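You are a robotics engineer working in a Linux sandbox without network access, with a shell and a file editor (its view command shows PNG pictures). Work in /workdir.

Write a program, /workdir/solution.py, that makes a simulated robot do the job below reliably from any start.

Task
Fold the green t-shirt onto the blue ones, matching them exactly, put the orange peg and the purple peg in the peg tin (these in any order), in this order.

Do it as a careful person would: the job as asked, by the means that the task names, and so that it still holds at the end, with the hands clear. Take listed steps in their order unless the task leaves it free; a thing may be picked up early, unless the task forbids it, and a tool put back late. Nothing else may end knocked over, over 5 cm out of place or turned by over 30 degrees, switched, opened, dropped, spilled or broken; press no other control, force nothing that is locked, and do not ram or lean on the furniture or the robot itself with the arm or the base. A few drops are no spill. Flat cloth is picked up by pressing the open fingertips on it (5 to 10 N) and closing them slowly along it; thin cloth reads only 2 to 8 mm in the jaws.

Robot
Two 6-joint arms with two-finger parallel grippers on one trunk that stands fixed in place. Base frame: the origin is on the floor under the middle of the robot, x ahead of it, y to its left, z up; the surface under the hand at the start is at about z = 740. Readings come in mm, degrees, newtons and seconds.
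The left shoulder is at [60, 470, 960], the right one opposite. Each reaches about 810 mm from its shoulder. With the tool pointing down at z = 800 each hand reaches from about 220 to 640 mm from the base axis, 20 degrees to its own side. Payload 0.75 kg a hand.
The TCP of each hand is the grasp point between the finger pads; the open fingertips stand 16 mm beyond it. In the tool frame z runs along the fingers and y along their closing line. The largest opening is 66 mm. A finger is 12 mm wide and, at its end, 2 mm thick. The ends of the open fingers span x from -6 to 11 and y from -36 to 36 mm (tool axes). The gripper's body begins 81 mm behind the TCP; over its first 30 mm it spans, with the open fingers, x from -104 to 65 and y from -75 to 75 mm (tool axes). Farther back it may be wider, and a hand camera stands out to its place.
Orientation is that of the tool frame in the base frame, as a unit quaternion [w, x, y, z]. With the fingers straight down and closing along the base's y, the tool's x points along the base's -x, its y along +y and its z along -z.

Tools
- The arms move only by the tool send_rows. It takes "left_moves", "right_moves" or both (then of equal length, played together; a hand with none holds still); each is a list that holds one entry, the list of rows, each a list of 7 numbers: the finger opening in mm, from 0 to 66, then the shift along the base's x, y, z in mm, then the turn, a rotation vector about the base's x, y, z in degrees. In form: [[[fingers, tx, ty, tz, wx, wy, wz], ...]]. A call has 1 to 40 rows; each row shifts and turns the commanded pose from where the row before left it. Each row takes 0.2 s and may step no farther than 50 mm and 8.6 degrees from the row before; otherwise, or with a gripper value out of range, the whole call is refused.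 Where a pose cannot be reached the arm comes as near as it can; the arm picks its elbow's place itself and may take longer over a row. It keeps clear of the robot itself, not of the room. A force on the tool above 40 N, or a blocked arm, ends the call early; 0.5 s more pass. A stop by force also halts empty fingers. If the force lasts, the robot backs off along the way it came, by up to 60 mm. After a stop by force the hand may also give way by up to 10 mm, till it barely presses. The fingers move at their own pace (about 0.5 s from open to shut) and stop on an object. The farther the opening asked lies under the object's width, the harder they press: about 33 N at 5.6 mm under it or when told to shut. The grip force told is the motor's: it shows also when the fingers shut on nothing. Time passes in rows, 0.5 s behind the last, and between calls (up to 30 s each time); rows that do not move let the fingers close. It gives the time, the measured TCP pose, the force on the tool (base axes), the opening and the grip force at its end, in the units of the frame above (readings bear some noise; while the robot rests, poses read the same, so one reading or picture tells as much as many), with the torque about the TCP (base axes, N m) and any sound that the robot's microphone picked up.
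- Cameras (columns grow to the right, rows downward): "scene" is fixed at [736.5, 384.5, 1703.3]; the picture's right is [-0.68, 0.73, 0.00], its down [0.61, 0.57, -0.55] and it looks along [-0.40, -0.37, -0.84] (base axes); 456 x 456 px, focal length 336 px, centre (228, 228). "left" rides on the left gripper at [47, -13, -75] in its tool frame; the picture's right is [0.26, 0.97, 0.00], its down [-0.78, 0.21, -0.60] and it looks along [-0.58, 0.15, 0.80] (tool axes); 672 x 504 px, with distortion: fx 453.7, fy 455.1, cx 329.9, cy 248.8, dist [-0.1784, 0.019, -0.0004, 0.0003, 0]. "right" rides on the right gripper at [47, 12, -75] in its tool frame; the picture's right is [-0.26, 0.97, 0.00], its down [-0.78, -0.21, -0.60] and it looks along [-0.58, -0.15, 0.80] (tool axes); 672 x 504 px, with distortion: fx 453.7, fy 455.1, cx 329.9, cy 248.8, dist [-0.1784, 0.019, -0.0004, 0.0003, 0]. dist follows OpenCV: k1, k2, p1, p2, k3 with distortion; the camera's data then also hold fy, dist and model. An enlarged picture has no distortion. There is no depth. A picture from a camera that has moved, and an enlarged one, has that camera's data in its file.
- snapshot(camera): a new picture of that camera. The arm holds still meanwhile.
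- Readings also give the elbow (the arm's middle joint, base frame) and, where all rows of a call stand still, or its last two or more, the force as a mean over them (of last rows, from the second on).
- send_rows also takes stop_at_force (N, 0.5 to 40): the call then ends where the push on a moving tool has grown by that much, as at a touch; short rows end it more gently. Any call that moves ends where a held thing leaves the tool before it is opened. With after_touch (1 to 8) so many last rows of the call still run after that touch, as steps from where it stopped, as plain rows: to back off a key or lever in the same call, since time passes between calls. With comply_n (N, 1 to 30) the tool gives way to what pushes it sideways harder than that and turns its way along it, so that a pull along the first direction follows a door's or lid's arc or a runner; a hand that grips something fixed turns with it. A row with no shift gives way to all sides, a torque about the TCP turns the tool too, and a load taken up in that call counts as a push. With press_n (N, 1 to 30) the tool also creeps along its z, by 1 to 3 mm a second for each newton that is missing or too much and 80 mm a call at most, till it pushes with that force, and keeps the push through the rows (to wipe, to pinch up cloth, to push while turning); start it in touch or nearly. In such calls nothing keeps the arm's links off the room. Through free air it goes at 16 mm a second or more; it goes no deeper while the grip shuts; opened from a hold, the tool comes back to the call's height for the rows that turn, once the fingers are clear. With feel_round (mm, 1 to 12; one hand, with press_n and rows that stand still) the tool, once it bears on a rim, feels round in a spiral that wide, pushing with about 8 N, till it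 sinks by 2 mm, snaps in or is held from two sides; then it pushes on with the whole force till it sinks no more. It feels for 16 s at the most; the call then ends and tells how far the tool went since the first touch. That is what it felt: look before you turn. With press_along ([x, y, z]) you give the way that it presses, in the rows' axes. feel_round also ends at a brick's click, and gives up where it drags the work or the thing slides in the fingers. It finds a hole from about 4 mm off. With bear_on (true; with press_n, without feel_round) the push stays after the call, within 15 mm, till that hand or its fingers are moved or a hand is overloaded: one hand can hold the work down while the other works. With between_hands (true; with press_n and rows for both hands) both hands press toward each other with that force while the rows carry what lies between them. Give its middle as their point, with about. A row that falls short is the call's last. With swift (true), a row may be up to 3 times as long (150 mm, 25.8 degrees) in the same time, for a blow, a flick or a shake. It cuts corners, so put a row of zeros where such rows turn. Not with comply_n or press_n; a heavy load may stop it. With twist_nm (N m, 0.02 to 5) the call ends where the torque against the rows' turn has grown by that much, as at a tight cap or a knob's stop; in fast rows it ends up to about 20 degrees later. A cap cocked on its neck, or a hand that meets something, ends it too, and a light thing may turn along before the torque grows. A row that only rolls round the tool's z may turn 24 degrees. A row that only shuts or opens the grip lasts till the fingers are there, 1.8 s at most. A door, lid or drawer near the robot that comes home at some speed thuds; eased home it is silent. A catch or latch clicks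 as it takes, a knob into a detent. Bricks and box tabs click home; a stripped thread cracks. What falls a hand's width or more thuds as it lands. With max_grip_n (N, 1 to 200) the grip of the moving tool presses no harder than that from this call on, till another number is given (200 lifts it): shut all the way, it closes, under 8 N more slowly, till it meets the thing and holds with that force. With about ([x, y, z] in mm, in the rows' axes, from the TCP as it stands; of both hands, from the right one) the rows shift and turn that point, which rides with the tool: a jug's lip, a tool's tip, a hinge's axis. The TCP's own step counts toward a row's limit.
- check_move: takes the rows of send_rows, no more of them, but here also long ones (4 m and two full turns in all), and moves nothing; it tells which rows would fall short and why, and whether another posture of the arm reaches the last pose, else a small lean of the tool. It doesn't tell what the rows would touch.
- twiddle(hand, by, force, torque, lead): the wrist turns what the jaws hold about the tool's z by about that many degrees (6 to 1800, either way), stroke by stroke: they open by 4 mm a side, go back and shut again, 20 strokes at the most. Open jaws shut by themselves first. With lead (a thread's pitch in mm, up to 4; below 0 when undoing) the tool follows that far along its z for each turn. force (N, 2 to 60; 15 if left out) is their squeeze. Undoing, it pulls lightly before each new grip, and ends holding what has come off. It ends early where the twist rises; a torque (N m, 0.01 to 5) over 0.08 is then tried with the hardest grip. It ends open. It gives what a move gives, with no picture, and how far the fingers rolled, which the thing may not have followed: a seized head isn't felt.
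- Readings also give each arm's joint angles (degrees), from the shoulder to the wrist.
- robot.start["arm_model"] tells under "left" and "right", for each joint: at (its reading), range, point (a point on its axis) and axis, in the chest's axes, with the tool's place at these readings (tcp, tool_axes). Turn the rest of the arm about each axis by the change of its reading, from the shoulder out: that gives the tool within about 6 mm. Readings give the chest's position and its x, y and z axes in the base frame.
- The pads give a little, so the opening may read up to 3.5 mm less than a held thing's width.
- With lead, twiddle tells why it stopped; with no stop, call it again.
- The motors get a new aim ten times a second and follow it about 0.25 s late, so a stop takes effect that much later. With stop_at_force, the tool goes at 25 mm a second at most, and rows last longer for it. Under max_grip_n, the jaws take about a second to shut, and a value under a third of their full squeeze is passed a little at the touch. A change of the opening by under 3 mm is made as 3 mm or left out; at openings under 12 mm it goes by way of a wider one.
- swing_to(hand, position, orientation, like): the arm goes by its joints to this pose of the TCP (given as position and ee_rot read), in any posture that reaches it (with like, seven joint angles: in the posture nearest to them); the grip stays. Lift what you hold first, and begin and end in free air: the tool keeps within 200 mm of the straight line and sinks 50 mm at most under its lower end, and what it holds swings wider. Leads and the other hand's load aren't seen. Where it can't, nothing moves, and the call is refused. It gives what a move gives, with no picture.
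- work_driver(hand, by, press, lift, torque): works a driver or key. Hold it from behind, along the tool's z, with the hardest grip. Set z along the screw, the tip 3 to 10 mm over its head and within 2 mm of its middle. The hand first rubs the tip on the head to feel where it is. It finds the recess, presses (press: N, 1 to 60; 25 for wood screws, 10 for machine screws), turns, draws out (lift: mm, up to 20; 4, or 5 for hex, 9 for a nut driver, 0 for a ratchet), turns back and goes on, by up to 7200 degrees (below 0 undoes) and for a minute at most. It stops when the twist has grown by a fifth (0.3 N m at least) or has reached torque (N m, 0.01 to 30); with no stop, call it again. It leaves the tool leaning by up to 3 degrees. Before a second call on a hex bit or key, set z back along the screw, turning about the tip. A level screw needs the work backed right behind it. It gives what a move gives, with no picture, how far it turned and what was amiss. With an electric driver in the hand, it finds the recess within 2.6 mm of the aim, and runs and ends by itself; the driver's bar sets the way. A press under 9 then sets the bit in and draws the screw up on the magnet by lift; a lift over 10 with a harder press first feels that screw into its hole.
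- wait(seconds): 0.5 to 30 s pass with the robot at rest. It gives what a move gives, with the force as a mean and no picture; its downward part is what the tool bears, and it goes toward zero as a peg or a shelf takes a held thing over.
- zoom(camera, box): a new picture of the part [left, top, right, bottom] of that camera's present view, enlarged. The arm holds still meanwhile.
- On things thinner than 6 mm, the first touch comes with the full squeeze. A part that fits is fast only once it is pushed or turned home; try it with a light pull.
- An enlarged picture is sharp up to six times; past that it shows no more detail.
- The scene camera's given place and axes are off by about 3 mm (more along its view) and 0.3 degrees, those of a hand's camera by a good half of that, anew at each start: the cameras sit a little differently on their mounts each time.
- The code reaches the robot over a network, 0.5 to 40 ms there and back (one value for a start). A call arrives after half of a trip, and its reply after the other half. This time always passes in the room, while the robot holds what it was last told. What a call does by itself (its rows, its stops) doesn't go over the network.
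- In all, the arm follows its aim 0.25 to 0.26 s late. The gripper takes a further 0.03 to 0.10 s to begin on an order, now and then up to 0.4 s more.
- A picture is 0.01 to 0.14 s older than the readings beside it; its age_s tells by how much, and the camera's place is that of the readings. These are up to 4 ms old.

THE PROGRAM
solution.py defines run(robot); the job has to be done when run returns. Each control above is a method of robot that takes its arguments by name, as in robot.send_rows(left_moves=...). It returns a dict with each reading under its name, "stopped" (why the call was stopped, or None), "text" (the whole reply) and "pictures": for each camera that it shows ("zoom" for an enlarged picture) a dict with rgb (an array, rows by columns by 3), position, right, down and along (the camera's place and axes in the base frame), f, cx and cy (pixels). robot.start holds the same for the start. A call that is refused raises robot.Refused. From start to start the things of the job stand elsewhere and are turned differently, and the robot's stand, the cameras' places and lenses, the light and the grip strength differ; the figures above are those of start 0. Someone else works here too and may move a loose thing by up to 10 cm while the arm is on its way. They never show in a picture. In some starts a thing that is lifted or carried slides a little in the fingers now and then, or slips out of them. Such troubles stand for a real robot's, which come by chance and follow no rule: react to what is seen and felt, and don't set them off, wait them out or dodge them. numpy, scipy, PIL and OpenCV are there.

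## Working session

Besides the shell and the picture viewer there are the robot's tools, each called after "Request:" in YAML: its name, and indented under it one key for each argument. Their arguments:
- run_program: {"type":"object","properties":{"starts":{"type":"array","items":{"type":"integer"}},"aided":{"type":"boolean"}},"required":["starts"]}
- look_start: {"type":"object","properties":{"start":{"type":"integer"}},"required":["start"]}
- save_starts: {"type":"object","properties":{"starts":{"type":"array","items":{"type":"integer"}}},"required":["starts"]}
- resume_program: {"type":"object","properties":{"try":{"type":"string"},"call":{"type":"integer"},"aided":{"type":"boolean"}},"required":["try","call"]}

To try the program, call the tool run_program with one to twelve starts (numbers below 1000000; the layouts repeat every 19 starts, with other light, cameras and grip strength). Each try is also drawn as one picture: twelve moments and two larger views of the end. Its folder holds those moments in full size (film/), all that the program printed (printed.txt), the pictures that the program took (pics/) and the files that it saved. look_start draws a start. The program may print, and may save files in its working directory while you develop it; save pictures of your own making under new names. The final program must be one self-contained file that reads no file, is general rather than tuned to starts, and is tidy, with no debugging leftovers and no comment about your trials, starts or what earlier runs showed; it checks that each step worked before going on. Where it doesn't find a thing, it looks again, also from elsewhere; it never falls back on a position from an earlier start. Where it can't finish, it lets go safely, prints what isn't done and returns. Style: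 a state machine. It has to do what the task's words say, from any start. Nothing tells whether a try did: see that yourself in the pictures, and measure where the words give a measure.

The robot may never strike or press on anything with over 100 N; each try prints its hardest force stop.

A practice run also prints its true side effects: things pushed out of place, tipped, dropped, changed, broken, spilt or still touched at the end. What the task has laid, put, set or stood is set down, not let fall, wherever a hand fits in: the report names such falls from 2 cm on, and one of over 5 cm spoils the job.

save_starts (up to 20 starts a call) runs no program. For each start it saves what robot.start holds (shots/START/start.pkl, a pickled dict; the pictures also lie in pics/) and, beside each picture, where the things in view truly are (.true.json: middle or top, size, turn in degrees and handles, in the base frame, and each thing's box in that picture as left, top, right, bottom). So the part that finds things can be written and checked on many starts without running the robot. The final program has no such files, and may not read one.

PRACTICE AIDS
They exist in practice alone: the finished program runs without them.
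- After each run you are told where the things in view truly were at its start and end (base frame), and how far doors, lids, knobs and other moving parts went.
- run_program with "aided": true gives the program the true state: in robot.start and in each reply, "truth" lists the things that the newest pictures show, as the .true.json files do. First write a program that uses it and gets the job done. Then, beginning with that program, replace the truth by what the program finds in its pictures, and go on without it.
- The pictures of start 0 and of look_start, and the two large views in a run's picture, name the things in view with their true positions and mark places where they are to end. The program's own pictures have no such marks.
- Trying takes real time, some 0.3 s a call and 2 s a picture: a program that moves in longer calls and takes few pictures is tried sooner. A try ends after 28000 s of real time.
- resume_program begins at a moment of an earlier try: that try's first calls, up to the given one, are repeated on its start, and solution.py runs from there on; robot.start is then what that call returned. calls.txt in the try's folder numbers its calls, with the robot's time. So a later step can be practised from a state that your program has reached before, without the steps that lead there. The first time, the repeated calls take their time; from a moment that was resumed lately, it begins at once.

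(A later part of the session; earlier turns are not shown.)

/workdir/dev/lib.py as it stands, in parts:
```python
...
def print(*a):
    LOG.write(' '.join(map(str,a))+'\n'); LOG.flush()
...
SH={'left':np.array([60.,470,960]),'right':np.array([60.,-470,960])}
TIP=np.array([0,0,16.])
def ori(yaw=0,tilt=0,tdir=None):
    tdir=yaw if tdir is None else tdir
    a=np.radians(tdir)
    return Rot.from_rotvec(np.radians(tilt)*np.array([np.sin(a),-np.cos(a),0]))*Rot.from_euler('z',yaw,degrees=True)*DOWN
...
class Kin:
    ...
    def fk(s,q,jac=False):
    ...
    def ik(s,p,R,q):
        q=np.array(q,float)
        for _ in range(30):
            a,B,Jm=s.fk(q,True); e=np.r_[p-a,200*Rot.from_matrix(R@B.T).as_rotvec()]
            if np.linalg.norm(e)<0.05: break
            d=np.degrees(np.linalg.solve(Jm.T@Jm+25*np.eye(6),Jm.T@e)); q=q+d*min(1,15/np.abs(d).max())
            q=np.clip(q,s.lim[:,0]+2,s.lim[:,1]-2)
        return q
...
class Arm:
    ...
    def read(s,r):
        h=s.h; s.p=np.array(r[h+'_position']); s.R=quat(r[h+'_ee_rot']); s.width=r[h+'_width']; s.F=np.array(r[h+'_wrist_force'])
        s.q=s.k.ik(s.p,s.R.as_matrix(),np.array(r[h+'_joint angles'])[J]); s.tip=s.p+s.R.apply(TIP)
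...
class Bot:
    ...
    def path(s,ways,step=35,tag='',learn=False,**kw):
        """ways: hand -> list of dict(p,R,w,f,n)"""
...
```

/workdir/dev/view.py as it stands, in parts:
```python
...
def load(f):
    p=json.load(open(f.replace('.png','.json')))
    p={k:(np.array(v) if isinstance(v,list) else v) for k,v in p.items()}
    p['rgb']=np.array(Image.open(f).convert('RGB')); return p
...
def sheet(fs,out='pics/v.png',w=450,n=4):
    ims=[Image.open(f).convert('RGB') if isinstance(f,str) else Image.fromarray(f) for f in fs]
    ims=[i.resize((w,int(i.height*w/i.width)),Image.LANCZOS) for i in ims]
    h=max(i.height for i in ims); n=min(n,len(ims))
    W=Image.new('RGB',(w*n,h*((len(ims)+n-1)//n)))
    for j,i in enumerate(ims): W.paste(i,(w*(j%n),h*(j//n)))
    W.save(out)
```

```bash
cd /workdir; cat dev/lib.py; echo ------; cat dev/e.py; echo -----; cat dev/view.py dev/multi.py
```

```text
import glob, re, numpy as np, cv2, time, pickle, os, sys
from scipy.spatial.transform import Rotation as Rot, Slerp
from PIL import Image
np.set_printoptions(precision=1, suppress=True, linewidth=200)
LOG=open('log.txt','w')
def print(*a):
    LOG.write(' '.join(map(str,a))+'\n'); LOG.flush()
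START=int(re.search(r'start(\d+)',os.getcwd()).group(1)); VAR=START//19
def quat(q): return Rot.from_quat([q[1],q[2],q[3],q[0]])
DOWN = Rot.from_matrix(np.diag([-1.,1,-1]))
SH={'left':np.array([60.,470,960]),'right':np.array([60.,-470,960])}
TIP=np.array([0,0,16.])
def ori(yaw=0,tilt=0,tdir=None):
    tdir=yaw if tdir is None else tdir
    a=np.radians(tdir)
    return Rot.from_rotvec(np.radians(tilt)*np.array([np.sin(a),-np.cos(a),0]))*Rot.from_euler('z',yaw,degrees=True)*DOWN
def head(h,p): return np.degrees(np.arctan2(p[1]-SH[h][1],p[0]-SH[h][0]))
def rad(h,p): return np.hypot(p[1]-SH[h][1],p[0]-SH[h][0])
def lean(h,p):
    return float(np.clip((rad(h,p)-580)/3.4+max(0,p[2]-800)/12*(rad(h,p)>540),0,50))
def nat(h,p,yaw=None,t=None):
    return ori(head(h,p) if yaw is None else yaw,lean(h,p) if t is None else t,head(h,p))
def proj(p,X):
    d=np.asarray(X,float)-p['position']
    z=d@p['along']; x=d@p['right']/z; y=d@p['down']/z
    return np.stack([p['cx']+p['f']*x,p['cy']+p.get('fy',p['f'])*y],-1)
J=[0,1,3,4,5,6]
def rodr(a,t):
    K=np.array([[0,-a[2],a[1]],[a[2],0,-a[0]],[-a[1],a[0],0]]); return np.eye(3)+np.sin(t)*K+(1-np.cos(t))*K@K
class Kin:
    def __init__(s,m,chest=(0,0,960)):
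        s.at=np.array(m['at'])[J]; s.pt=np.array(m['point'])[J]+chest; s.ax=np.array(m['axis'])[J]; s.ax/=np.linalg.norm(s.ax,axis=1)[:,None]
        s.lim=np.array(m['range'])[J]; s.tcp=np.array(m['tcp'])+chest; s.R=Rot.from_matrix(np.array(m['tool_axes']).T).as_matrix()
    def fk(s,q,jac=False):
        R=np.eye(3); t=np.zeros(3); A=[];P=[]
        for i in range(6):
            A.append(R@s.ax[i]); P.append(R@s.pt[i]+t)
            Q=rodr(s.ax[i],np.radians(q[i]-s.at[i])); t=t+R@(s.pt[i]-Q@s.pt[i]); R=R@Q
        p=R@s.tcp+t
        if jac:
            A=np.array(A); return p,R@s.R,np.vstack([np.cross(A,p-np.array(P)).T,A.T*200])
        return p,R@s.R
    def ik(s,p,R,q):
        q=np.array(q,float)
        for _ in range(30):
            a,B,Jm=s.fk(q,True); e=np.r_[p-a,200*Rot.from_matrix(R@B.T).as_rotvec()]
            if np.linalg.norm(e)<0.05: break
            d=np.degrees(np.linalg.solve(Jm.T@Jm+25*np.eye(6),Jm.T@e)); q=q+d*min(1,15/np.abs(d).max())
            q=np.clip(q,s.lim[:,0]+2,s.lim[:,1]-2)
        return q
PLAY=np.array([.2,1.25,.9,.1,.4,.1])
KP=np.array([4.,1.1,1.3,.6,.6,.3])   # N m per degree
class Arm:
    def __init__(s,h,r,model):
        s.h=h; s.k=Kin(model); s.read(r)
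        s.w=66. if s.width>60 else (0. if r[h+'_grip_force']>3 else s.width)
        s.rebase()
    def read(s,r):
        h=s.h; s.p=np.array(r[h+'_position']); s.R=quat(r[h+'_ee_rot']); s.width=r[h+'_width']; s.F=np.array(r[h+'_wrist_force'])
        s.q=s.k.ik(s.p,s.R.as_matrix(),np.array(r[h+'_joint angles'])[J]); s.tip=s.p+s.R.apply(TIP)
    def rebase(s):
        s.cp,s.cR=s.p.copy(),s.R; s.qd=s.q.copy(); s.want=(s.tip.copy(),s.R); s.side=np.zeros(6); s.bias=np.zeros(6); s.push=np.zeros(3)
    def row(s,tip,R,w,push):
        q=s.k.ik(tip-R.apply(TIP),R.as_matrix(),s.qd)
        s.side=np.clip(s.side+(q-s.qd)/0.4,-1,1); s.qd=q; s.want=(np.array(tip),R); s.push=push
        Jm=s.k.fk(q,True)[2]
        p,M=s.k.fk(q+PLAY*s.side+s.bias+Jm[:3].T@push/1000/KP); M=Rot.from_matrix(M)
        dp=p-s.cp; dr=np.degrees((M*s.cR.inv()).as_rotvec())
        dp*=min(1,49.5/(np.linalg.norm(dp)+1e-9)); dr*=min(1,8.5/(np.linalg.norm(dr)+1e-9))
        s.cp=s.cp+dp; s.cR=Rot.from_rotvec(np.radians(dr))*s.cR; s.w=w
        return [float(x) for x in (w,*dp,*dr)]
class Bot:
    def __init__(s,robot):
        s.robot=robot; s.r=robot.start
        st='/workdir/dev/state.pkl'
        if 'scene' in s.r['pictures'] and s.r['clock']<0.5:
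            s.a={h:Arm(h,s.r,s.r['arm_model'][h]) for h in SH}; s.scene=s.r['pictures']['scene']; s.m={}; s.model=s.r['arm_model']
        else:
            best=None
            for f in glob.glob(f'/workdir/runs/*_start{START}*/mark_*.pkl'):
                d=pickle.load(open(f,'rb')); e=abs(d['clock']-s.r['clock'])+sum(np.abs(d['a'][h]['p']-s.r[h+'_position']).sum() for h in SH)
                if best is None or e<best[0]: best=(e,d,f)
            d=best[1]; print('resumed',best[0],best[2]); s.scene=d['scene']; s.m=d['m']; s.model=d['model']; s.a={}
            for h in SH: s.a[h]=Arm.__new__(Arm); s.a[h].__dict__.update(d['a'][h]); s.a[h].k=Kin(s.model[h])
    def mark(s,name):
        r=s.robot.wait(seconds=0.5); s.upd(r)
        pickle.dump(dict(a={h:{k:v for k,v in a.__dict__.items() if k!='k'} for h,a in s.a.items()},scene=s.scene,m=s.m,model=s.model,clock=r['clock']),open('mark_'+name+'.pkl','wb')); print('MARK',name,r['clock'])
    def upd(s,r):
        s.r=r
        for a in s.a.values(): a.read(r)
    def say(s,tag,hs):
        for h in hs:
            a=s.a[h]; e=np.degrees((a.R*a.want[1].inv()).as_rotvec())
            print(f"{s.r['clock']:.1f} {tag} {h[0]} tip={a.tip} e={a.tip-a.want[0]} er={np.linalg.norm(e):.1f} F={a.F} w={a.width} {s.r['stopped'] or ''}")
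    def path(s,ways,step=35,tag='',learn=False,**kw):
        """ways: hand -> list of dict(p,R,w,f,n)"""
        rows={h:[] for h in ways}
        for k in range(len(next(iter(ways.values())))):
            seg={}; n=1
            for h in ways:
                a=s.a[h]; wp=ways[h][k]; p0,R0=a.want
                p1=np.array(wp.get('p',p0),float); R1=wp.get('R',R0); rv=(R1*R0.inv()).as_rotvec()
                seg[h]=(p0,p1,R0,rv,a.w,wp.get('w',a.w),a.push,np.array(wp.get('f',(0,0,0)),float),wp.get('ramp',False))
                n=max(n,wp.get('n',1),int(np.ceil(np.linalg.norm(p1-p0)/wp.get('step',step))),int(np.ceil(np.degrees(np.linalg.norm(rv))/7.5)))
            for h in ways:
                p0,p1,R0,rv,w0,w1,f0,f1,ramp=seg[h]
                for i in range(1,n+1):
                    t=i/n; rows[h].append(s.a[h].row(p0+t*(p1-p0),Rot.from_rotvec(t*rv)*R0,w0+t*(w1-w0) if ramp else w1,f0+t*(f1-f0)))
        n=len(next(iter(rows.values()))); t=time.time()
        for i in range(0,n,40):
            s.upd(s.robot.send_rows(**{h+'_moves':[v[i:i+40]] for h,v in rows.items()},**kw))
            if s.r['stopped']: break
        s.say(tag+f'[{time.time()-t:.0f}s]',rows)
        for h in rows:
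            a=s.a[h]
            if s.r['stopped']: a.rebase()
            elif 'press_n' in kw:
                dz=np.array([0,0,a.tip[2]-a.want[0][2]]); a.cp=a.cp+dz; a.want=(a.want[0]+dz,a.want[1])
                a.qd=a.k.ik(a.want[0]-a.want[1].apply(TIP),a.want[1].as_matrix(),a.qd)
            elif learn: a.bias+=np.clip(a.qd-a.q,-2,2)*learn
    def go(s,h,p=None,R=None,w=None,tag='',learn=False,**k):
        d={a:b for a,b in dict(p=p,R=R,w=w,**k).items() if b is not None}
        s.path({h:[d]},tag=tag,learn=learn)
    def shot(s,c=(420,-20,760),r=330):
        uv=proj(s.scene,c); d=s.scene['f']*r/np.linalg.norm(np.array(c)-s.scene['position'])
        d=min(d,227); uv=np.clip(uv,d,456-d)
        q=s.robot.zoom(camera='scene',box=[int(uv[0]-d),int(uv[1]-d),int(uv[0]+d),int(uv[1]+d)])
        for o in q.get('truth',[]):
            if o['name']=='green t-shirt':
                s.shirt=o; print('   shirt',*[np.array(x).astype(int) for x in o['own_corners']],'neck',o['neck'],'top',o['top_z'],o['lies_open'])
        return q['pictures']['zoom']
    def truth(s,name):
        return [o for o in s.r['truth'] if o['name']==name]
def shirt_frame(o):
    c=np.array(o['own_corners'])[:,:2]; O=(c[0]+c[1])/2; u=np.array(o['neck'][:2])-O; u/=np.linalg.norm(u); v=np.array([-u[1],u[0]])
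    return lambda a,b,z=0: np.r_[O+a*u+b*v,740+z]
UP=np.array([0,0,1.])
def hd(a): return np.array([np.cos(np.radians(a)),np.sin(np.radians(a)),0])
def pinch(b,spec,force=6,hover=25):
    """spec: hand -> (tip centre when open, R, opening, tip centre when shut)"""
    b.path({h:[dict(p=s[0]+hover*UP,R=s[1],w=s[2],step=25)] for h,s in spec.items()},tag='hover',learn=.7)
    b.path({h:[dict(p=s[0]+6*UP,n=2)] for h,s in spec.items()},tag='near')
    b.path({h:[dict(n=5)] for h,s in spec.items()},tag='press',press_n=force,press_along=[0,0,-1])
    z={h:np.array([0,0,b.a[h].want[0][2]-spec[h][0][2]]) for h in spec}
    b.path({h:[dict(p=s[0]+(s[3]-s[0])*(1-13/s[2])+z[h],w=13,ramp=True,n=3),dict(p=s[3]+z[h],w=0),dict(n=2)] for h,s in spec.items()},tag='close',press_n=force,press_along=[0,0,-1])
def hidden(b,h,tip,pts):
    k=b.a[h].k; R=ori(head(h,tip)); q=k.ik(tip-R.apply(TIP),R.as_matrix(),k.at)
    d=hd(head(h,tip)); a=np.radians(q[1]+11.2); el=SH[h]+306*(d*np.sin(a)+UP*np.cos(a)); wr=tip+216*UP
    C=[(SH[h]+t*(el-SH[h]),55) for t in np.linspace(0,1,7)]+[(el+t*(wr-el),55) for t in np.linspace(0,1,7)]+[(tip+40*UP,45),(tip+120*UP,90),(tip+130*UP+80*d,50)]
    c=b.scene['position']; L=pts-c; L/=np.linalg.norm(L,axis=1)[:,None]; hid=np.zeros(len(pts),bool)
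    for p,r in C: hid|=np.linalg.norm(np.cross(L,p-c),axis=1)<r
    return hid.mean()
def park(b,hs=('left','right'),box=(190,690,-290,290)):
    pts=np.array([(x,y,745.) for x in np.linspace(box[0],box[1],9) for y in np.linspace(box[2],box[3],9)]); W={}
    for h in hs:
        sg=1 if h=='left' else -1
        c=[SH[h]+r*hd(sg*a)+[0,0,z] for a in (-20,0,20,45,70) for r in (300,420) for z in (-20,)]
        p=min(c,key=lambda p:hidden(b,h,p,pts)+np.linalg.norm(p-b.a[h].tip)/20000)
        W[h]=[dict(p=p,R=ori(head(h,p)),step=48)]
    b.path(W,tag='park',learn=.7)
def topview(b,name,c=(430,-20),r=(260,290),z=746,k=1.0):
    p=b.shot((*c,z),max(r)*1.15)
    xs=np.arange(c[0]+r[0],c[0]-r[0],-1/k); ys=np.arange(c[1]+r[1],c[1]-r[1],-1/k)
    X=np.stack(np.meshgrid(xs,ys,indexing='ij'),-1); X=np.concatenate([X,np.full(X.shape[:2]+(1,),z)],-1)
    uv=(proj(p,X)-0.5).astype(np.float32); im=cv2.remap(p['rgb'],uv[...,0],uv[...,1],cv2.INTER_CUBIC)
    im[(np.abs(xs/50-np.round(xs/50))<0.0101/k),::5]=255; im[::5,(np.abs(ys/50-np.round(ys/50))<0.0101/k)]=255
    Image.fromarray(im).save(f'top_{name}.png')
def getS(b):
    return shirt_frame(b.truth('green t-shirt')[0])
def side1(b,S,sg,h,u=336,v=228,w0=46,lift=0.7,fold=94.5,push=25,du=0,allow=5,zr=22,over=0):
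    out=hd(sg*90); B1=S(u,sg*v); B=B1+(w0/2-2)*out
    RB=nat(h,B,yaw=0)
    b.go(h,B+80*UP,RB,learn=.7)
    pinch(b,{h:(B,RB,w0,B1)})
    W=[]; r=v-fold-allow
    for ph in np.radians([30,60,90,120,150,180]):
        t=(1-np.cos(ph))/2
        p=S(u+du*t,sg*(fold+r*np.cos(ph)-over*t),4+(zr-4)*t+lift*r*np.sin(ph))
        W.append(dict(p=p,R=nat(h,p,yaw=0),step=25))
    b.path({h:W},tag='over')
    p=b.a[h].want[0]+push*hd(-sg*90)
    b.path({h:[dict(w=35,n=2),dict(p=p,R=nat(h,p,yaw=0),step=15),dict(p=p+70*UP-30*hd(head(h,p)))]},tag='let go')
def half(b,S,ug=22,vg=80,w0=50,H0=90,uend=400,zend=55,ax=135):
    H={'left':1,'right':-1}
    R0={h:ori(s*(ax-90),25,s*(ax+90)) for h,s in H.items()}
    A1={h:S(ug,s*vg) for h,s in H.items()}; A={h:A1[h]+(w0/2-12)*hd(s*ax) for h,s in H.items()}
    b.path({h:[dict(p=S(120,s*150,150),R=ori(0))] for h,s in H.items()},learn=.7)
    b.path({h:[dict(p=A[h]+70*UP,R=R0[h])] for h,s in H.items()},learn=.7)
    pinch(b,{h:(A[h],R0[h],w0,A1[h]) for h in H},hover=35)
    b.shot()
    W={h:[] for h in H}
    for u,z,t in ((ug+15,45,0),(ug+70,H0*.8,.3),(ug+160,H0,.6),(ug+260,H0,.9),(uend-40,(H0+zend)/2,1),(uend,zend,1)):
        for h,s in H.items():
            p=S(u,s*(vg+5),z)
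            W[h].append(dict(p=p,R=nat(h,p,yaw=s*(ax-90)) if t>0 else R0[h],step=30))
    b.path({h:W[h][:3] for h in W},tag='up',learn=.7); b.shot()
    b.path({h:W[h][3:] for h in W},tag='over'); b.shot()
    b.path({h:[dict(w=50,n=2),dict(p=b.a[h].want[0]+[15,H[h]*25,45])] for h in W},tag='let go')
------
def run(robot):
    b=Bot(robot)
    S=getS(b); park(b)
    du,over,H0,ax=[(15,0,90,135),(30,0,130,135),(45,0,60,135),(15,0,130,160),(30,0,90,160),(0,15,90,115)][VAR]
    for sg,h in ((-1,'right'),(1,'left')):
        side1(b,S,sg,h,du=du,over=over); park(b,[h])
        b.shot(); c=np.array(b.shirt['own_corners']); n=np.array(b.shirt['neck'])
        if sg<0:
            # frame from the unfolded side
            u=(n-c[1])[:2]; a=np.degrees(np.arctan2(u[1],u[0])-np.arctan2(-166.5,434))
        O=n-434*hd(a); O[2]=740
        S=lambda u,v,z=0,O=O,a=a: O+u*hd(a)+v*hd(a+90)+z*UP
    topview(b,'sides',c=(470,0))
    b.mark('sides')
    half(b,S,H0=H0,ax=ax); park(b); topview(b,'half',c=(470,0)); b.mark('half')
-----
import numpy as np, cv2, json, glob, sys, pickle
from PIL import Image
def load(f):
    p=json.load(open(f.replace('.png','.json')))
    p={k:(np.array(v) if isinstance(v,list) else v) for k,v in p.items()}
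    p['rgb']=np.array(Image.open(f).convert('RGB')); return p
def proj(p,X):
    d=np.asarray(X,float)-p['position']
    z=d@p['along']; x=d@p['right']/z; y=d@p['down']/z
    if p.get('dist') is not None:
        k1,k2,p1,p2,k3=p['dist']; r2=x*x+y*y; g=1+k1*r2+k2*r2**2+k3*r2**3
        x,y=x*g+2*p1*x*y+p2*(r2+2*x*x),y*g+p1*(r2+2*y*y)+2*p2*x*y
    return np.stack([p['cx']+p['f']*x,p['cy']+p.get('fy',p['f'])*y],-1)
def ray(p,uv,z):
    d=p['along']+p['right']*(uv[0]-p['cx'])/p['f']+p['down']*(uv[1]-p['cy'])/p.get('fy',p['f'])
    return p['position']+d*(z-p['position'][2])/d[2]
def top(p,x0,x1,y0,y1,z=743,s=1.5,grid=50):
    xs=np.arange(x1,x0,-1/s); ys=np.arange(y1,y0,-1/s)
    X=np.stack(np.meshgrid(xs,ys,indexing='ij'),-1); X=np.concatenate([X,np.full(X.shape[:2]+(1,),z)],-1)
    uv=(proj(p,X)-0.5).astype(np.float32)
    im=cv2.remap(p['rgb'],uv[...,0],uv[...,1],cv2.INTER_CUBIC)
    if grid:
        for x in range(int(np.ceil(x0/grid))*grid,int(x1),grid):
            r=int((x1-x)*s); im[r,::4]=255; cv2.putText(im,str(x),(0,r),0,0.4,(0,0,0),1)
        for y in range(int(np.ceil(y0/grid))*grid,int(y1),grid):
            c=min(int((y1-y)*s),im.shape[1]-1); im[::4,c]=255; cv2.putText(im,str(y),(c,12),0,0.4,(0,0,0),1)
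    return im
def sheet(fs,out='pics/v.png',w=450,n=4):
    ims=[Image.open(f).convert('RGB') if isinstance(f,str) else Image.fromarray(f) for f in fs]
    ims=[i.resize((w,int(i.height*w/i.width)),Image.LANCZOS) for i in ims]
    h=max(i.height for i in ims); n=min(n,len(ims))
    W=Image.new('RGB',(w*n,h*((len(ims)+n-1)//n)))
    for j,i in enumerate(ims): W.paste(i,(w*(j%n),h*(j//n)))
    W.save(out)
import sys,glob,os,re; sys.path.insert(0,'/workdir/dev')
from view import *
runs=sorted(glob.glob('/workdir/runs/*')); n=sys.argv[1] if sys.argv[1]!='-' else os.path.basename(runs[-1])[:3]
runs=sorted(glob.glob(f'/workdir/runs/{n}_*'),key=lambda d:int(re.search(r'start(\d+)',d).group(1)))
fs=[]
for d in runs:
    P=[f for f in sorted(glob.glob(d+'/pics/*.png')) if not os.path.basename(f).startswith('000')]; T=sorted(glob.glob(d+'/top_*.png'),key=os.path.getmtime)
    try: f=eval(sys.argv[2])
    except Exception as e: print(d,e); f=[]
    fs.append(f)
m=max(map(len,fs)); fs=[x for f in fs for x in f+[np.zeros((9,10,3),np.uint8)]*(m-len(f))]
print([os.path.basename(d) for d in runs])
sheet(fs,'/workdir/pics/v.png',w=int(sys.argv[3]) if len(sys.argv)>3 else 380,n=int(sys.argv[4]) if len(sys.argv)>4 else m)
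```

```bash
cd /workdir; python3 dev/multi.py 013 '[T[0]]' 450 3; cat shots/7/pics/*scene.true.json 2>/dev/null | head -c 3000; ls shots/7 shots/7/*; cat runs/013_start7/calls.txt
```

```text
['013_start7', '013_start26', '013_start45', '013_start64', '013_start83', '013_start102']
{"time_s": 0.0, "things": [{"name": "green t-shirt", "centre": [435.0, -7.0, 742.0], "corners": [[203.0, -172.0, 742.0], [549.0, -260.0, 743.0], [551.0, 244.0, 743.0], [205.0, 161.0, 742.0]], "top_z": 748.0, "own_corners": [[203.0, -172.0, 742.0], [205.0, 161.0, 742.0], [551.0, 244.0, 743.0], [549.0, -260.0, 743.0]], "lies_open": 1.0, "neck": [638.0, -8.0, 742.0], "box": [116, 213, 290, 357]}, {"name": "orange peg", "centre": [250.0, 306.0, 748.0], "size": [88.0, 17.0, 16.0], "yaw": -179.0, "tilt": 0, "foot_top_z": [740.0, 756.0], "box": [304, 295, 330, 319]}, {"name": "wash tin", "top": [619.0, -385.0, 744.0], "size": [124.0, 79.0], "yaw": -119.0}, {"name": "purple peg", "centre": [396.0, 241.0, 748.0], "size": [88.0, 17.0, 16.0], "yaw": -29.0, "tilt": 0, "foot_top_z": [740.0, 756.0], "box": [242, 313, 277, 325]}, {"name": "folded blue t-shirt", "centre": [299.0, -388.0, 771.0], "size": [189.0, 229.0, 21.0], "yaw": -86.0, "tilt": 0, "foot_top_z": [761.0, 782.0], "box": [133, 158, 202, 202]}, {"name": "folded blue t-shirt", "centre": [300.0, -382.0, 750.0], "size": [189.0, 229.0, 21.0], "yaw": -89.0, "tilt": 0, "foot_top_z": [738.0, 762.0], "box": [137, 179, 204, 207]}]}shots/7/start.pkl

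shots/7:
pics
start.pkl

shots/7/pics:
000_left.json
000_left.png
000_left.true.json
000_right.json
000_right.png
000_right.true.json
000_scene.json
000_scene.png
000_scene.true.json
1 2.0 s send_rows
2 3.5 s send_rows
3 4.7 s send_rows
4 5.6 s send_rows
5 7.2 s send_rows
6 8.9 s send_rows
7 12.9 s send_rows
8 15.9 s send_rows
9 18.1 s send_rows
10 18.1 s zoom
11 20.6 s send_rows
12 21.8 s send_rows
13 22.7 s send_rows
14 24.3 s send_rows
15 26.0 s send_rows
16 30.0 s send_rows
17 33.0 s send_rows
18 36.0 s send_rows
19 36.0 s zoom
20 36.0 s zoom
21 37.2 s wait
22 39.8 s send_rows
23 41.8 s send_rows
24 42.8 s send_rows
25 43.7 s send_rows
26 45.3 s send_rows
27 47.0 s send_rows
28 47.0 s zoom
29 49.6 s send_rows
30 49.6 s zoom
31 52.0 s send_rows
32 52.0 s zoom
33 53.8 s send_rows
34 56.4 s send_rows
35 56.4 s zoom
36 57.6 s wait
```

View /workdir/pics/v.png

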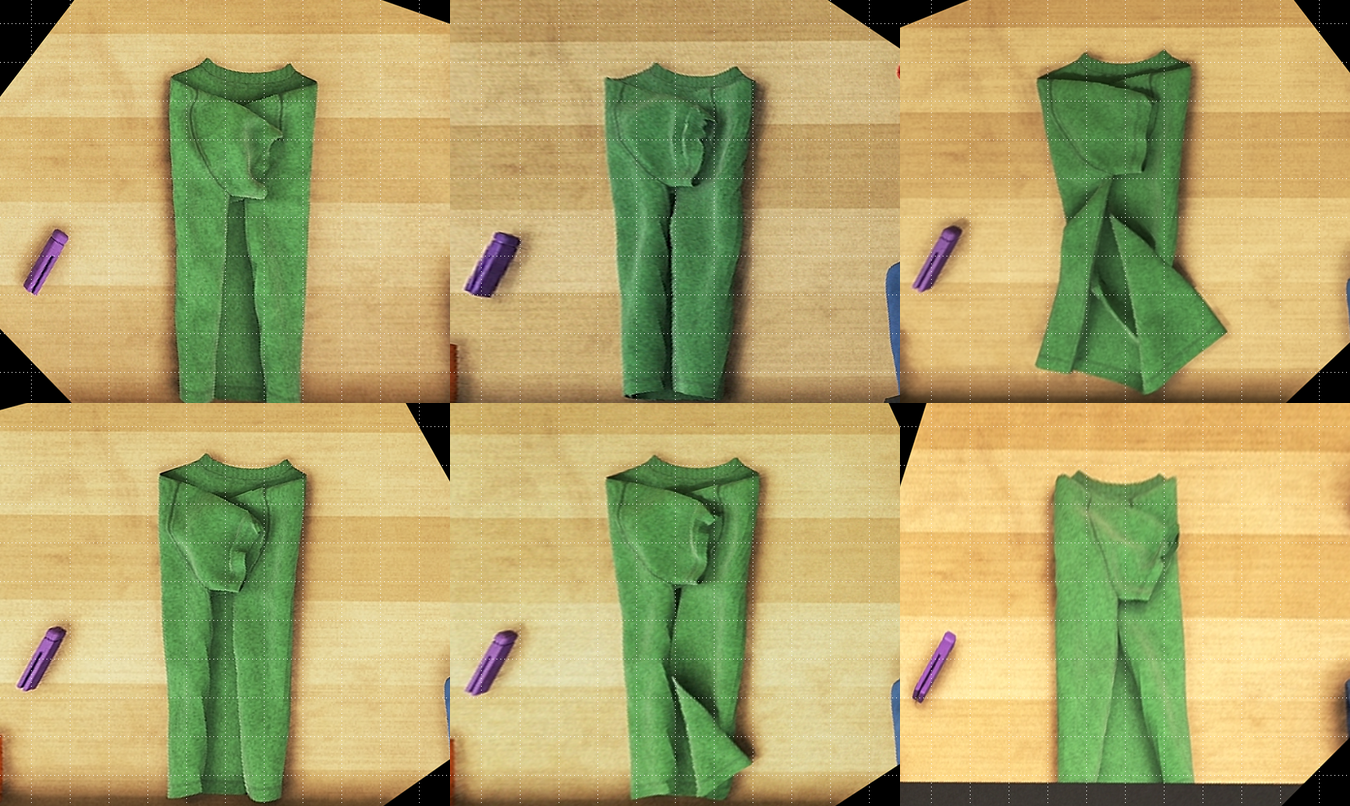

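View /workdir/start0/pics/000_scene.png

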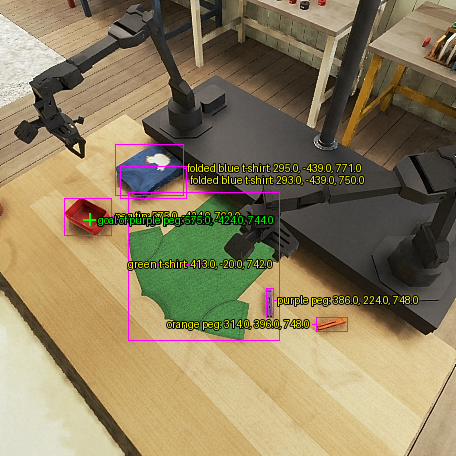

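```bash
cd /workdir; cat > dev/lay.py <<'E'
import json,numpy as np,sys
sys.path.insert(0,'/workdir/dev')
from view import *
fs=[]
for k in range(19):
    T=json.load(open(f'shots/{k}/pics/000_scene.true.json'))['things']; p=load(f'shots/{k}/pics/000_scene.png')
    g=[o for o in T if o['name']=='green t-shirt'][0]; c=np.array(g['own_corners'])[:,:2]; O=(c[0]+c[1])/2; u=np.array(g['neck'][:2])-O
    s=f"{k:2d} cam{p['position'].astype(int)} h={O[0]:.0f} c={O[1]:.0f} a={np.degrees(np.arctan2(u[1],u[0])):.0f}"
    for n in ('orange peg','purple peg','folded blue t-shirt','wash tin','peg tin'):
        o=[o for o in T if o['name']==n]
        if o:
            o=max(o,key=lambda o:(o.get('centre') or o['top'])[2]); q=o.get('centre') or o['top']; s+=f" {n[:3]}({q[0]:.0f},{q[1]:.0f},{o['yaw']:.0f})"
    print(s); fs.append(p['rgb'])
sheet(fs,w=280,n=5)
E
python3 dev/lay.py
```

```text
 0 cam[ 736  384 1703] h=182 c=-20 a=0 ora(314,396,149) pur(386,224,-138) fol(295,-439,-93) was(575,-424,-77) peg(575,-424,-77)
 1 cam[ -22 -472 1660] h=193 c=-20 a=0 ora(334,308,-90) pur(605,288,-101) fol(307,-436,-89) was(569,-369,-101) peg(569,-369,-101)
 2 cam[ 713  707 1440] h=182 c=-20 a=0 ora(287,395,141) pur(367,300,-8) fol(295,-421,-92) was(592,-334,-86) peg(592,-334,-86)
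 3 cam[ 718  376 1664] h=186 c=-90 a=-1 ora(329,299,-3) pur(210,186,-177) fol(308,-574,-90) was(598,-514,-73)
 4 cam[ 780  540 1602] h=232 c=-70 a=0 ora(350,393,-53) pur(288,246,154) fol(359,-481,-87) was(620,-400,-95)
 5 cam[-299  681 1902] h=182 c=-120 a=0 ora(336,382,-137) pur(229,132,-179) fol(299,-535,-96) was(509,-520,-89) peg(509,-520,-89)
 6 cam[ 741  470 1507] h=232 c=-120 a=0 ora(288,130,6) pur(430,161,-80) fol(345,-565,-92) was(663,-448,-58) peg(663,-448,-58)
 7 cam[ 734  545 1526] h=204 c=-6 a=-0 ora(250,306,-179) pur(396,241,-29) fol(299,-388,-86) was(619,-385,-119)
 8 cam[ 638  905 1726] h=182 c=-20 a=0 ora(311,220,22) pur(409,325,-80) fol(304,-436,-93) was(560,-358,-89) peg(560,-358,-89)
 9 cam[ 836 -722 1377] h=208 c=-50 a=2 ora(298,201,174) pur(581,346,45) fol(343,-493,-91) was(655,-368,-78)
10 cam[ 714  471 1660] h=209 c=-42 a=-2 ora(319,309,98) pur(525,334,-103) fol(346,-473,-88) was(670,-386,-96) peg(670,-386,-96)
11 cam[ 169  787 1732] h=232 c=-70 a=0 ora(402,181,-123) pur(568,286,64) fol(346,-487,-88) was(607,-446,-70) peg(607,-446,-70)
12 cam[ 774  376 1653] h=182 c=-20 a=0 ora(284,188,148) pur(538,329,50) fol(295,-390,-89) was(559,-361,-90) peg(559,-361,-90)
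13 cam[ 168  510 1573] h=254 c=-164 a=-1 ora(401,99,128) pur(359,218,-62) fol(358,-564,-89) was(652,-477,-83)
14 cam[-154 -581 1641] h=212 c=-32 a=-6 ora(288,283,65) pur(469,214,-121) fol(304,-519,-84) was(522,-514,-69) peg(522,-514,-69)
15 cam[ 667 -843 1405] h=182 c=-120 a=0 ora(354,138,-2) pur(423,241,-148) fol(295,-513,-93) was(532,-481,-78) peg(532,-481,-78)
16 cam[ 740 -960 1763] h=209 c=-53 a=2 ora(369,350,124) pur(504,226,160) fol(310,-431,-86) was(580,-418,-72) peg(580,-418,-72)
17 cam[ 778 -575 1627] h=249 c=-60 a=-3 ora(267,279,96) pur(433,344,36) fol(342,-511,-93) was(620,-440,-79) peg(620,-440,-79)
18 cam[ 674  415 1545] h=182 c=-70 a=0 ora(290,143,-10) pur(454,206,23) fol(299,-485,-90) was(564,-460,-86)
```

View /workdir/pics/v.png

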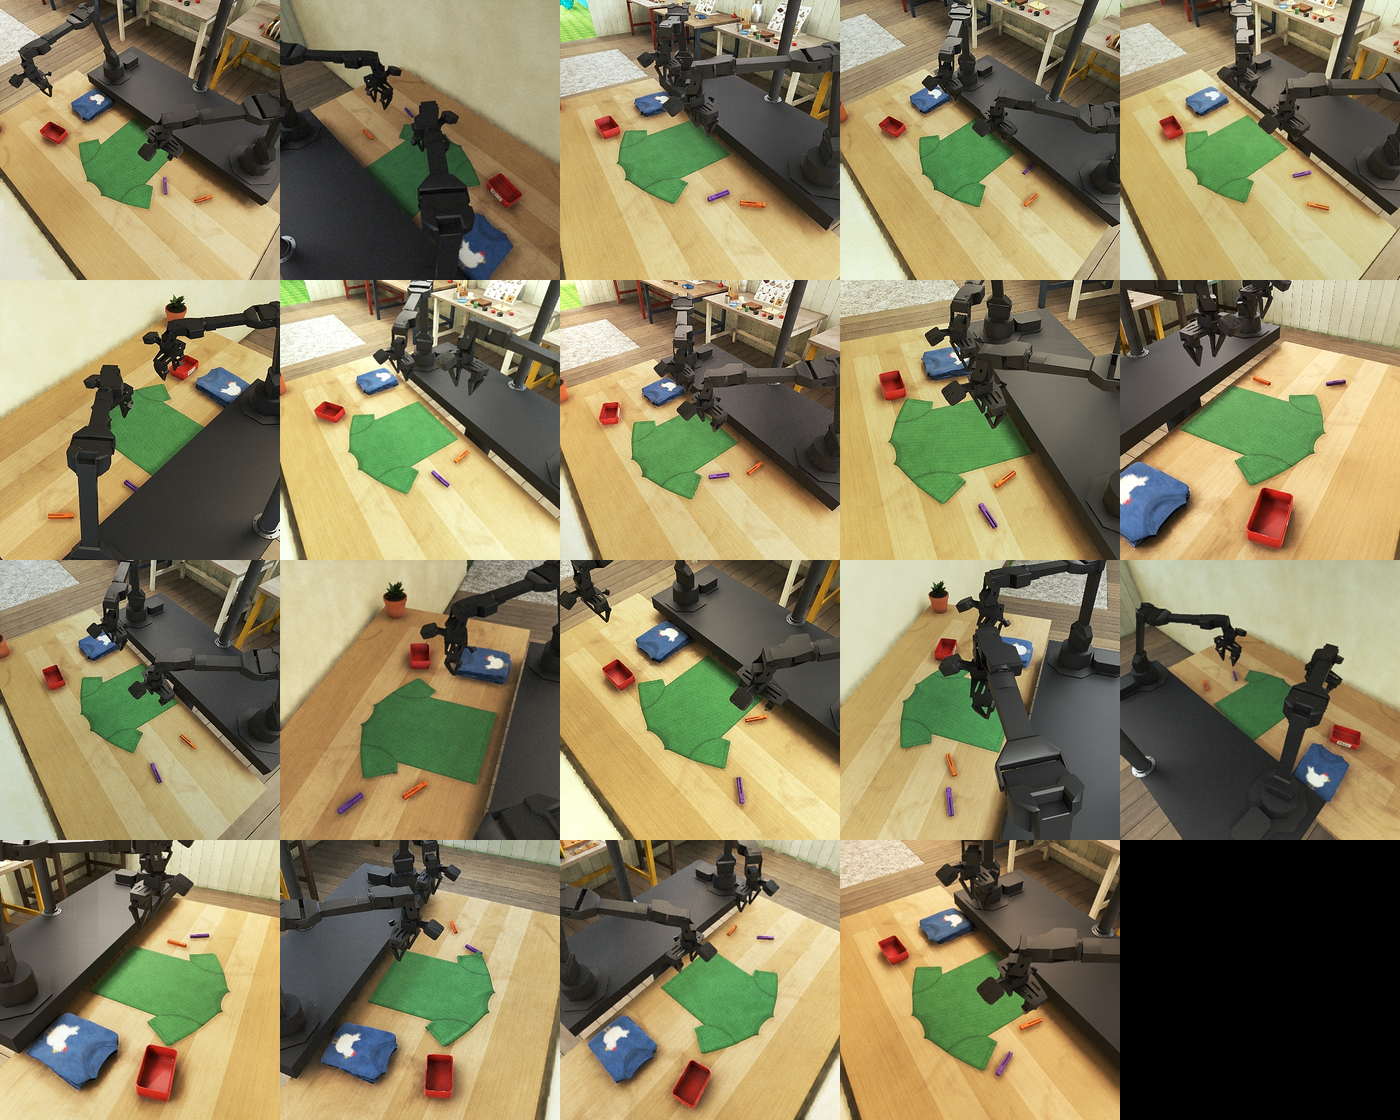

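```bash
cd /workdir
python3 - <<'E'
import pickle,numpy as np
s=pickle.load(open('shots/7/start.pkl','rb'))
for h in ('left','right'):
    m=s['arm_model'][h]; print(h,m['range'],m['at'],np.round(m['point']).tolist(),np.round(m['axis'],2).tolist(),m['tcp'])
E
python3 - <<'E'
import sys; sys.path.insert(0,'/workdir/dev')
from view import *
import glob
f=sorted(glob.glob('/workdir/runs/013_start7/pics/*zoom*.png'))
print(f)
sheet([f[3],f[4],'/workdir/shots/7/pics/000_right.png'],w=456,n=3)
E
```

```text
left [[-175.0, 175.0], [-104.0, 70.0], [0.0, 0.0], [2.0, 178.0], [-175.0, 175.0], [-105.0, 126.0], [-175.0, 175.0]] [44.1, 21.39, 0.0, 75.9, -0.04, 83.45, 43.94] [[60.0, 470.0, -48.0], [60.0, 470.0, 0.0], [60.0, 470.0, 0.0], [178.0, 355.0, 258.0], [321.0, 217.0, 232.0], [392.0, 148.0, 220.0], [391.0, 149.0, 115.0]] [[0.0, 0.0, -1.0], [0.7, 0.72, 0.0], [0.0, 0.0, 0.0], [0.7, 0.72, 0.0], [-0.71, 0.69, 0.13], [0.7, 0.72, 0.0], [0.01, -0.01, 1.0]] [390.4, 150.1, 19.8]
right [[-175.0, 175.0], [-104.0, 70.0], [0.0, 0.0], [2.0, 178.0], [-175.0, 175.0], [-105.0, 126.0], [-175.0, 175.0]] [53.02, 22.52, 0.0, 73.18, 0.03, 85.08, 52.95] [[60.0, -470.0, -48.0], [60.0, -470.0, 0.0], [60.0, -470.0, 0.0], [162.0, -334.0, 254.0], [282.0, -175.0, 234.0], [342.0, -96.0, 224.0], [341.0, -97.0, 120.0]] [[0.0, 0.0, 1.0], [-0.8, 0.6, 0.0], [0.0, 0.0, 0.0], [-0.8, 0.6, 0.0], [0.6, 0.79, -0.1], [-0.8, 0.6, 0.0], [-0.01, -0.01, -1.0]] [340.1, -97.9, 24.8]
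['/workdir/runs/013_start7/pics/013_zoom.png', '/workdir/runs/013_start7/pics/025_zoom.png', '/workdir/runs/013_start7/pics/026_zoom.png', '/workdir/runs/013_start7/pics/036_zoom.png', '/workdir/runs/013_start7/pics/038_zoom.png', '/workdir/runs/013_start7/pics/040_zoom.png', '/workdir/runs/013_start7/pics/044_zoom.png']
```

View /workdir/pics/v.png

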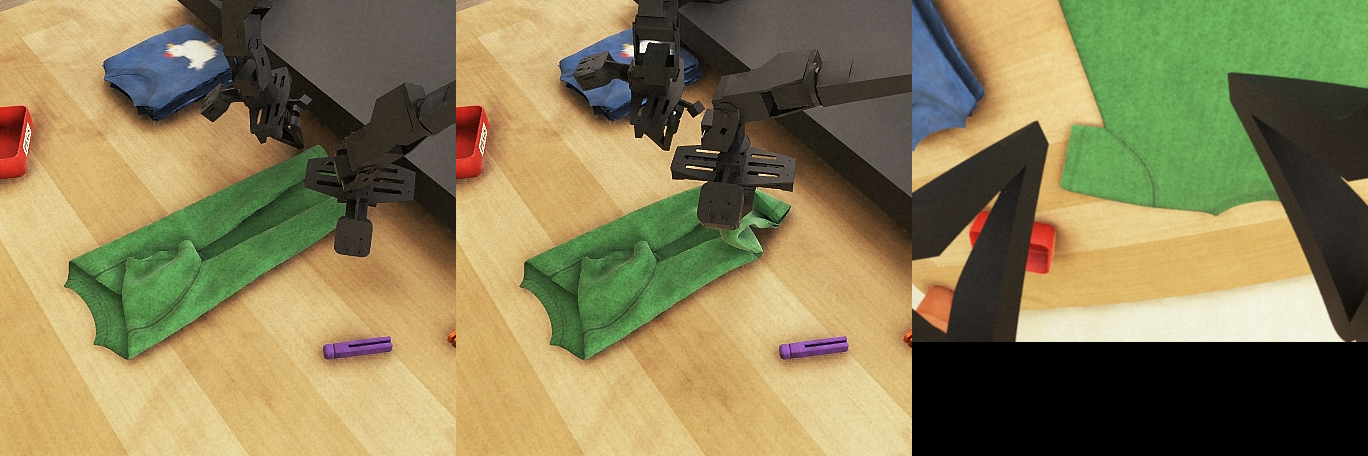

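```bash
cd /workdir; mkdir -p /tmp/x_start7 && cat > dev/off.py <<'E'
import os,pickle,builtins
os.chdir('/tmp/x_start7')
exec(open('/workdir/dev/lib.py').read())
print=builtins.print
M=pickle.load(open('/workdir/shots/7/start.pkl','rb'))['arm_model']
K={h:Kin(M[h]) for h in SH}
def trace(h,poses,every=1):
    k=K[h]; q=k.at.copy()
    p0,R0=k.fk(q); R0=Rot.from_matrix(R0)
    t,R=poses[0]
    for s in np.linspace(0,1,30):
        q=k.ik(p0+s*(t-R.apply(TIP)-p0),(Rot.from_rotvec(s*(R*R0.inv()).as_rotvec())*R0).as_matrix(),q)
    for i,(t,R) in enumerate(poses):
        q=k.ik(t-R.apply(TIP),R.as_matrix(),q); p,B=k.fk(q)
        if i%every==0: print(t,q,'err %.1f %.1f'%(np.linalg.norm(p+B@TIP-t),np.degrees(np.linalg.norm(Rot.from_matrix(B@R.as_matrix().T).as_rotvec()))))
E
cat > /tmp/a.py <<'E'
exec(open('/workdir/dev/off.py').read())
for y0 in (0,-179):
  for lam in (20,45):
    print('yaw0',y0,'lam',lam)
    P=[]
    for ph in np.linspace(0,180,25):
        a=np.radians(ph); p=np.array([420-140*np.cos(a),80,745+120*np.sin(a)+ph/6])
        P.append((p,ori(y0+ph,lam*min(1,ph/45),-90)))
    trace('left',P,4)
E
python3 /tmp/a.py
```

```text
yaw0 0 lam 20
[280.  80. 745.] [60.6 36.8 95.9  0.1 47.3 60.5] err 0.0 0.0
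[298.8  80.  810. ] [ 54.9  25.  103.5  11.7  41.1  76.8] err 0.0 0.0
[350.   80.  858.9] [47.5 22.7 97.8 18.8 46.  95.9] err 0.0 0.0
[420.  80. 880.] [ 41.3  29.5  81.8  18.   56.5 122.9] err 0.0 0.0
[490.   80.  868.9] [ 36.3  41.4  63.   17.8  64.6 150.2] err 0.0 0.0
[541.2  80.  830. ] [ 33.3  55.   44.6  17.7  69.9 173. ] err 0.0 5.7
[560.  80. 775.] [ 32.3  64.8  36.1  18.   69.1 173. ] err 0.1 34.3
yaw0 0 lam 45
[280.  80. 745.] [60.6 36.8 95.9  0.1 47.3 60.5] err 0.0 0.0
[298.8  80.  810. ] [ 49.8  21.6 115.6  46.4  26.5  40.5] err 0.0 0.0
[350.   80.  858.9] [ 39.3  20.3 113.9  70.5  35.5  42.6] err 0.0 0.0
[420.  80. 880.] [33.4 26.  98.8 58.8 43.7 82.9] err 0.0 0.0
[490.   80.  868.9] [ 28.9  36.8  81.7  53.5  50.4 117.2] err 0.0 0.0
[541.2  80.  830. ] [ 26.3  49.1  66.4  51.6  54.  148.4] err 0.0 0.0
[560.  80. 775.] [ 25.4  58.6  58.8  52.6  53.5 173. ] err 0.0 3.0
yaw0 -179 lam 20
[280.  80. 745.] [  60.6   36.8   95.9   -0.1   47.2 -118.4] err 0.0 0.0
[298.8  80.  810. ] [  55.    25.   103.5   11.5   41.1 -102.1] err 0.0 0.0
[350.   80.  858.9] [ 47.5  22.7  97.8  18.7  46.1 -83. ] err 0.0 0.0
[420.  80. 880.] [ 41.3  29.5  81.7  17.9  56.6 -56.1] err 0.0 0.0
[490.   80.  868.9] [ 36.3  41.4  62.9  17.7  64.7 -28.8] err 0.0 0.0
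[541.2  80.  830. ] [33.3 55.1 44.5 17.7 70.  -0.3] err 0.0 0.0
[560.  80. 775.] [32.3 64.9 35.8 18.  69.3 28.3] err 0.0 0.0
yaw0 -179 lam 45
[280.  80. 745.] [  60.6   36.8   95.9   -0.1   47.2 -118.4] err 0.0 0.0
[298.8  80.  810. ] [  49.8   21.6  115.6   46.3   26.5 -138.4] err 0.0 0.0
[350.   80.  858.9] [  39.3   20.3  113.9   70.4   35.4 -136.2] err 0.0 0.0
[420.  80. 880.] [ 33.4  26.   98.8  58.6  43.7 -95.9] err 0.0 0.0
[490.   80.  868.9] [ 28.9  36.8  81.6  53.4  50.4 -61.7] err 0.0 0.0
[541.2  80.  830. ] [ 26.3  49.1  66.3  51.5  54.2 -30.5] err 0.0 0.0
[560.  80. 775.] [25.4 58.6 58.7 52.6 53.6 -3. ] err 0.0 0.0
```

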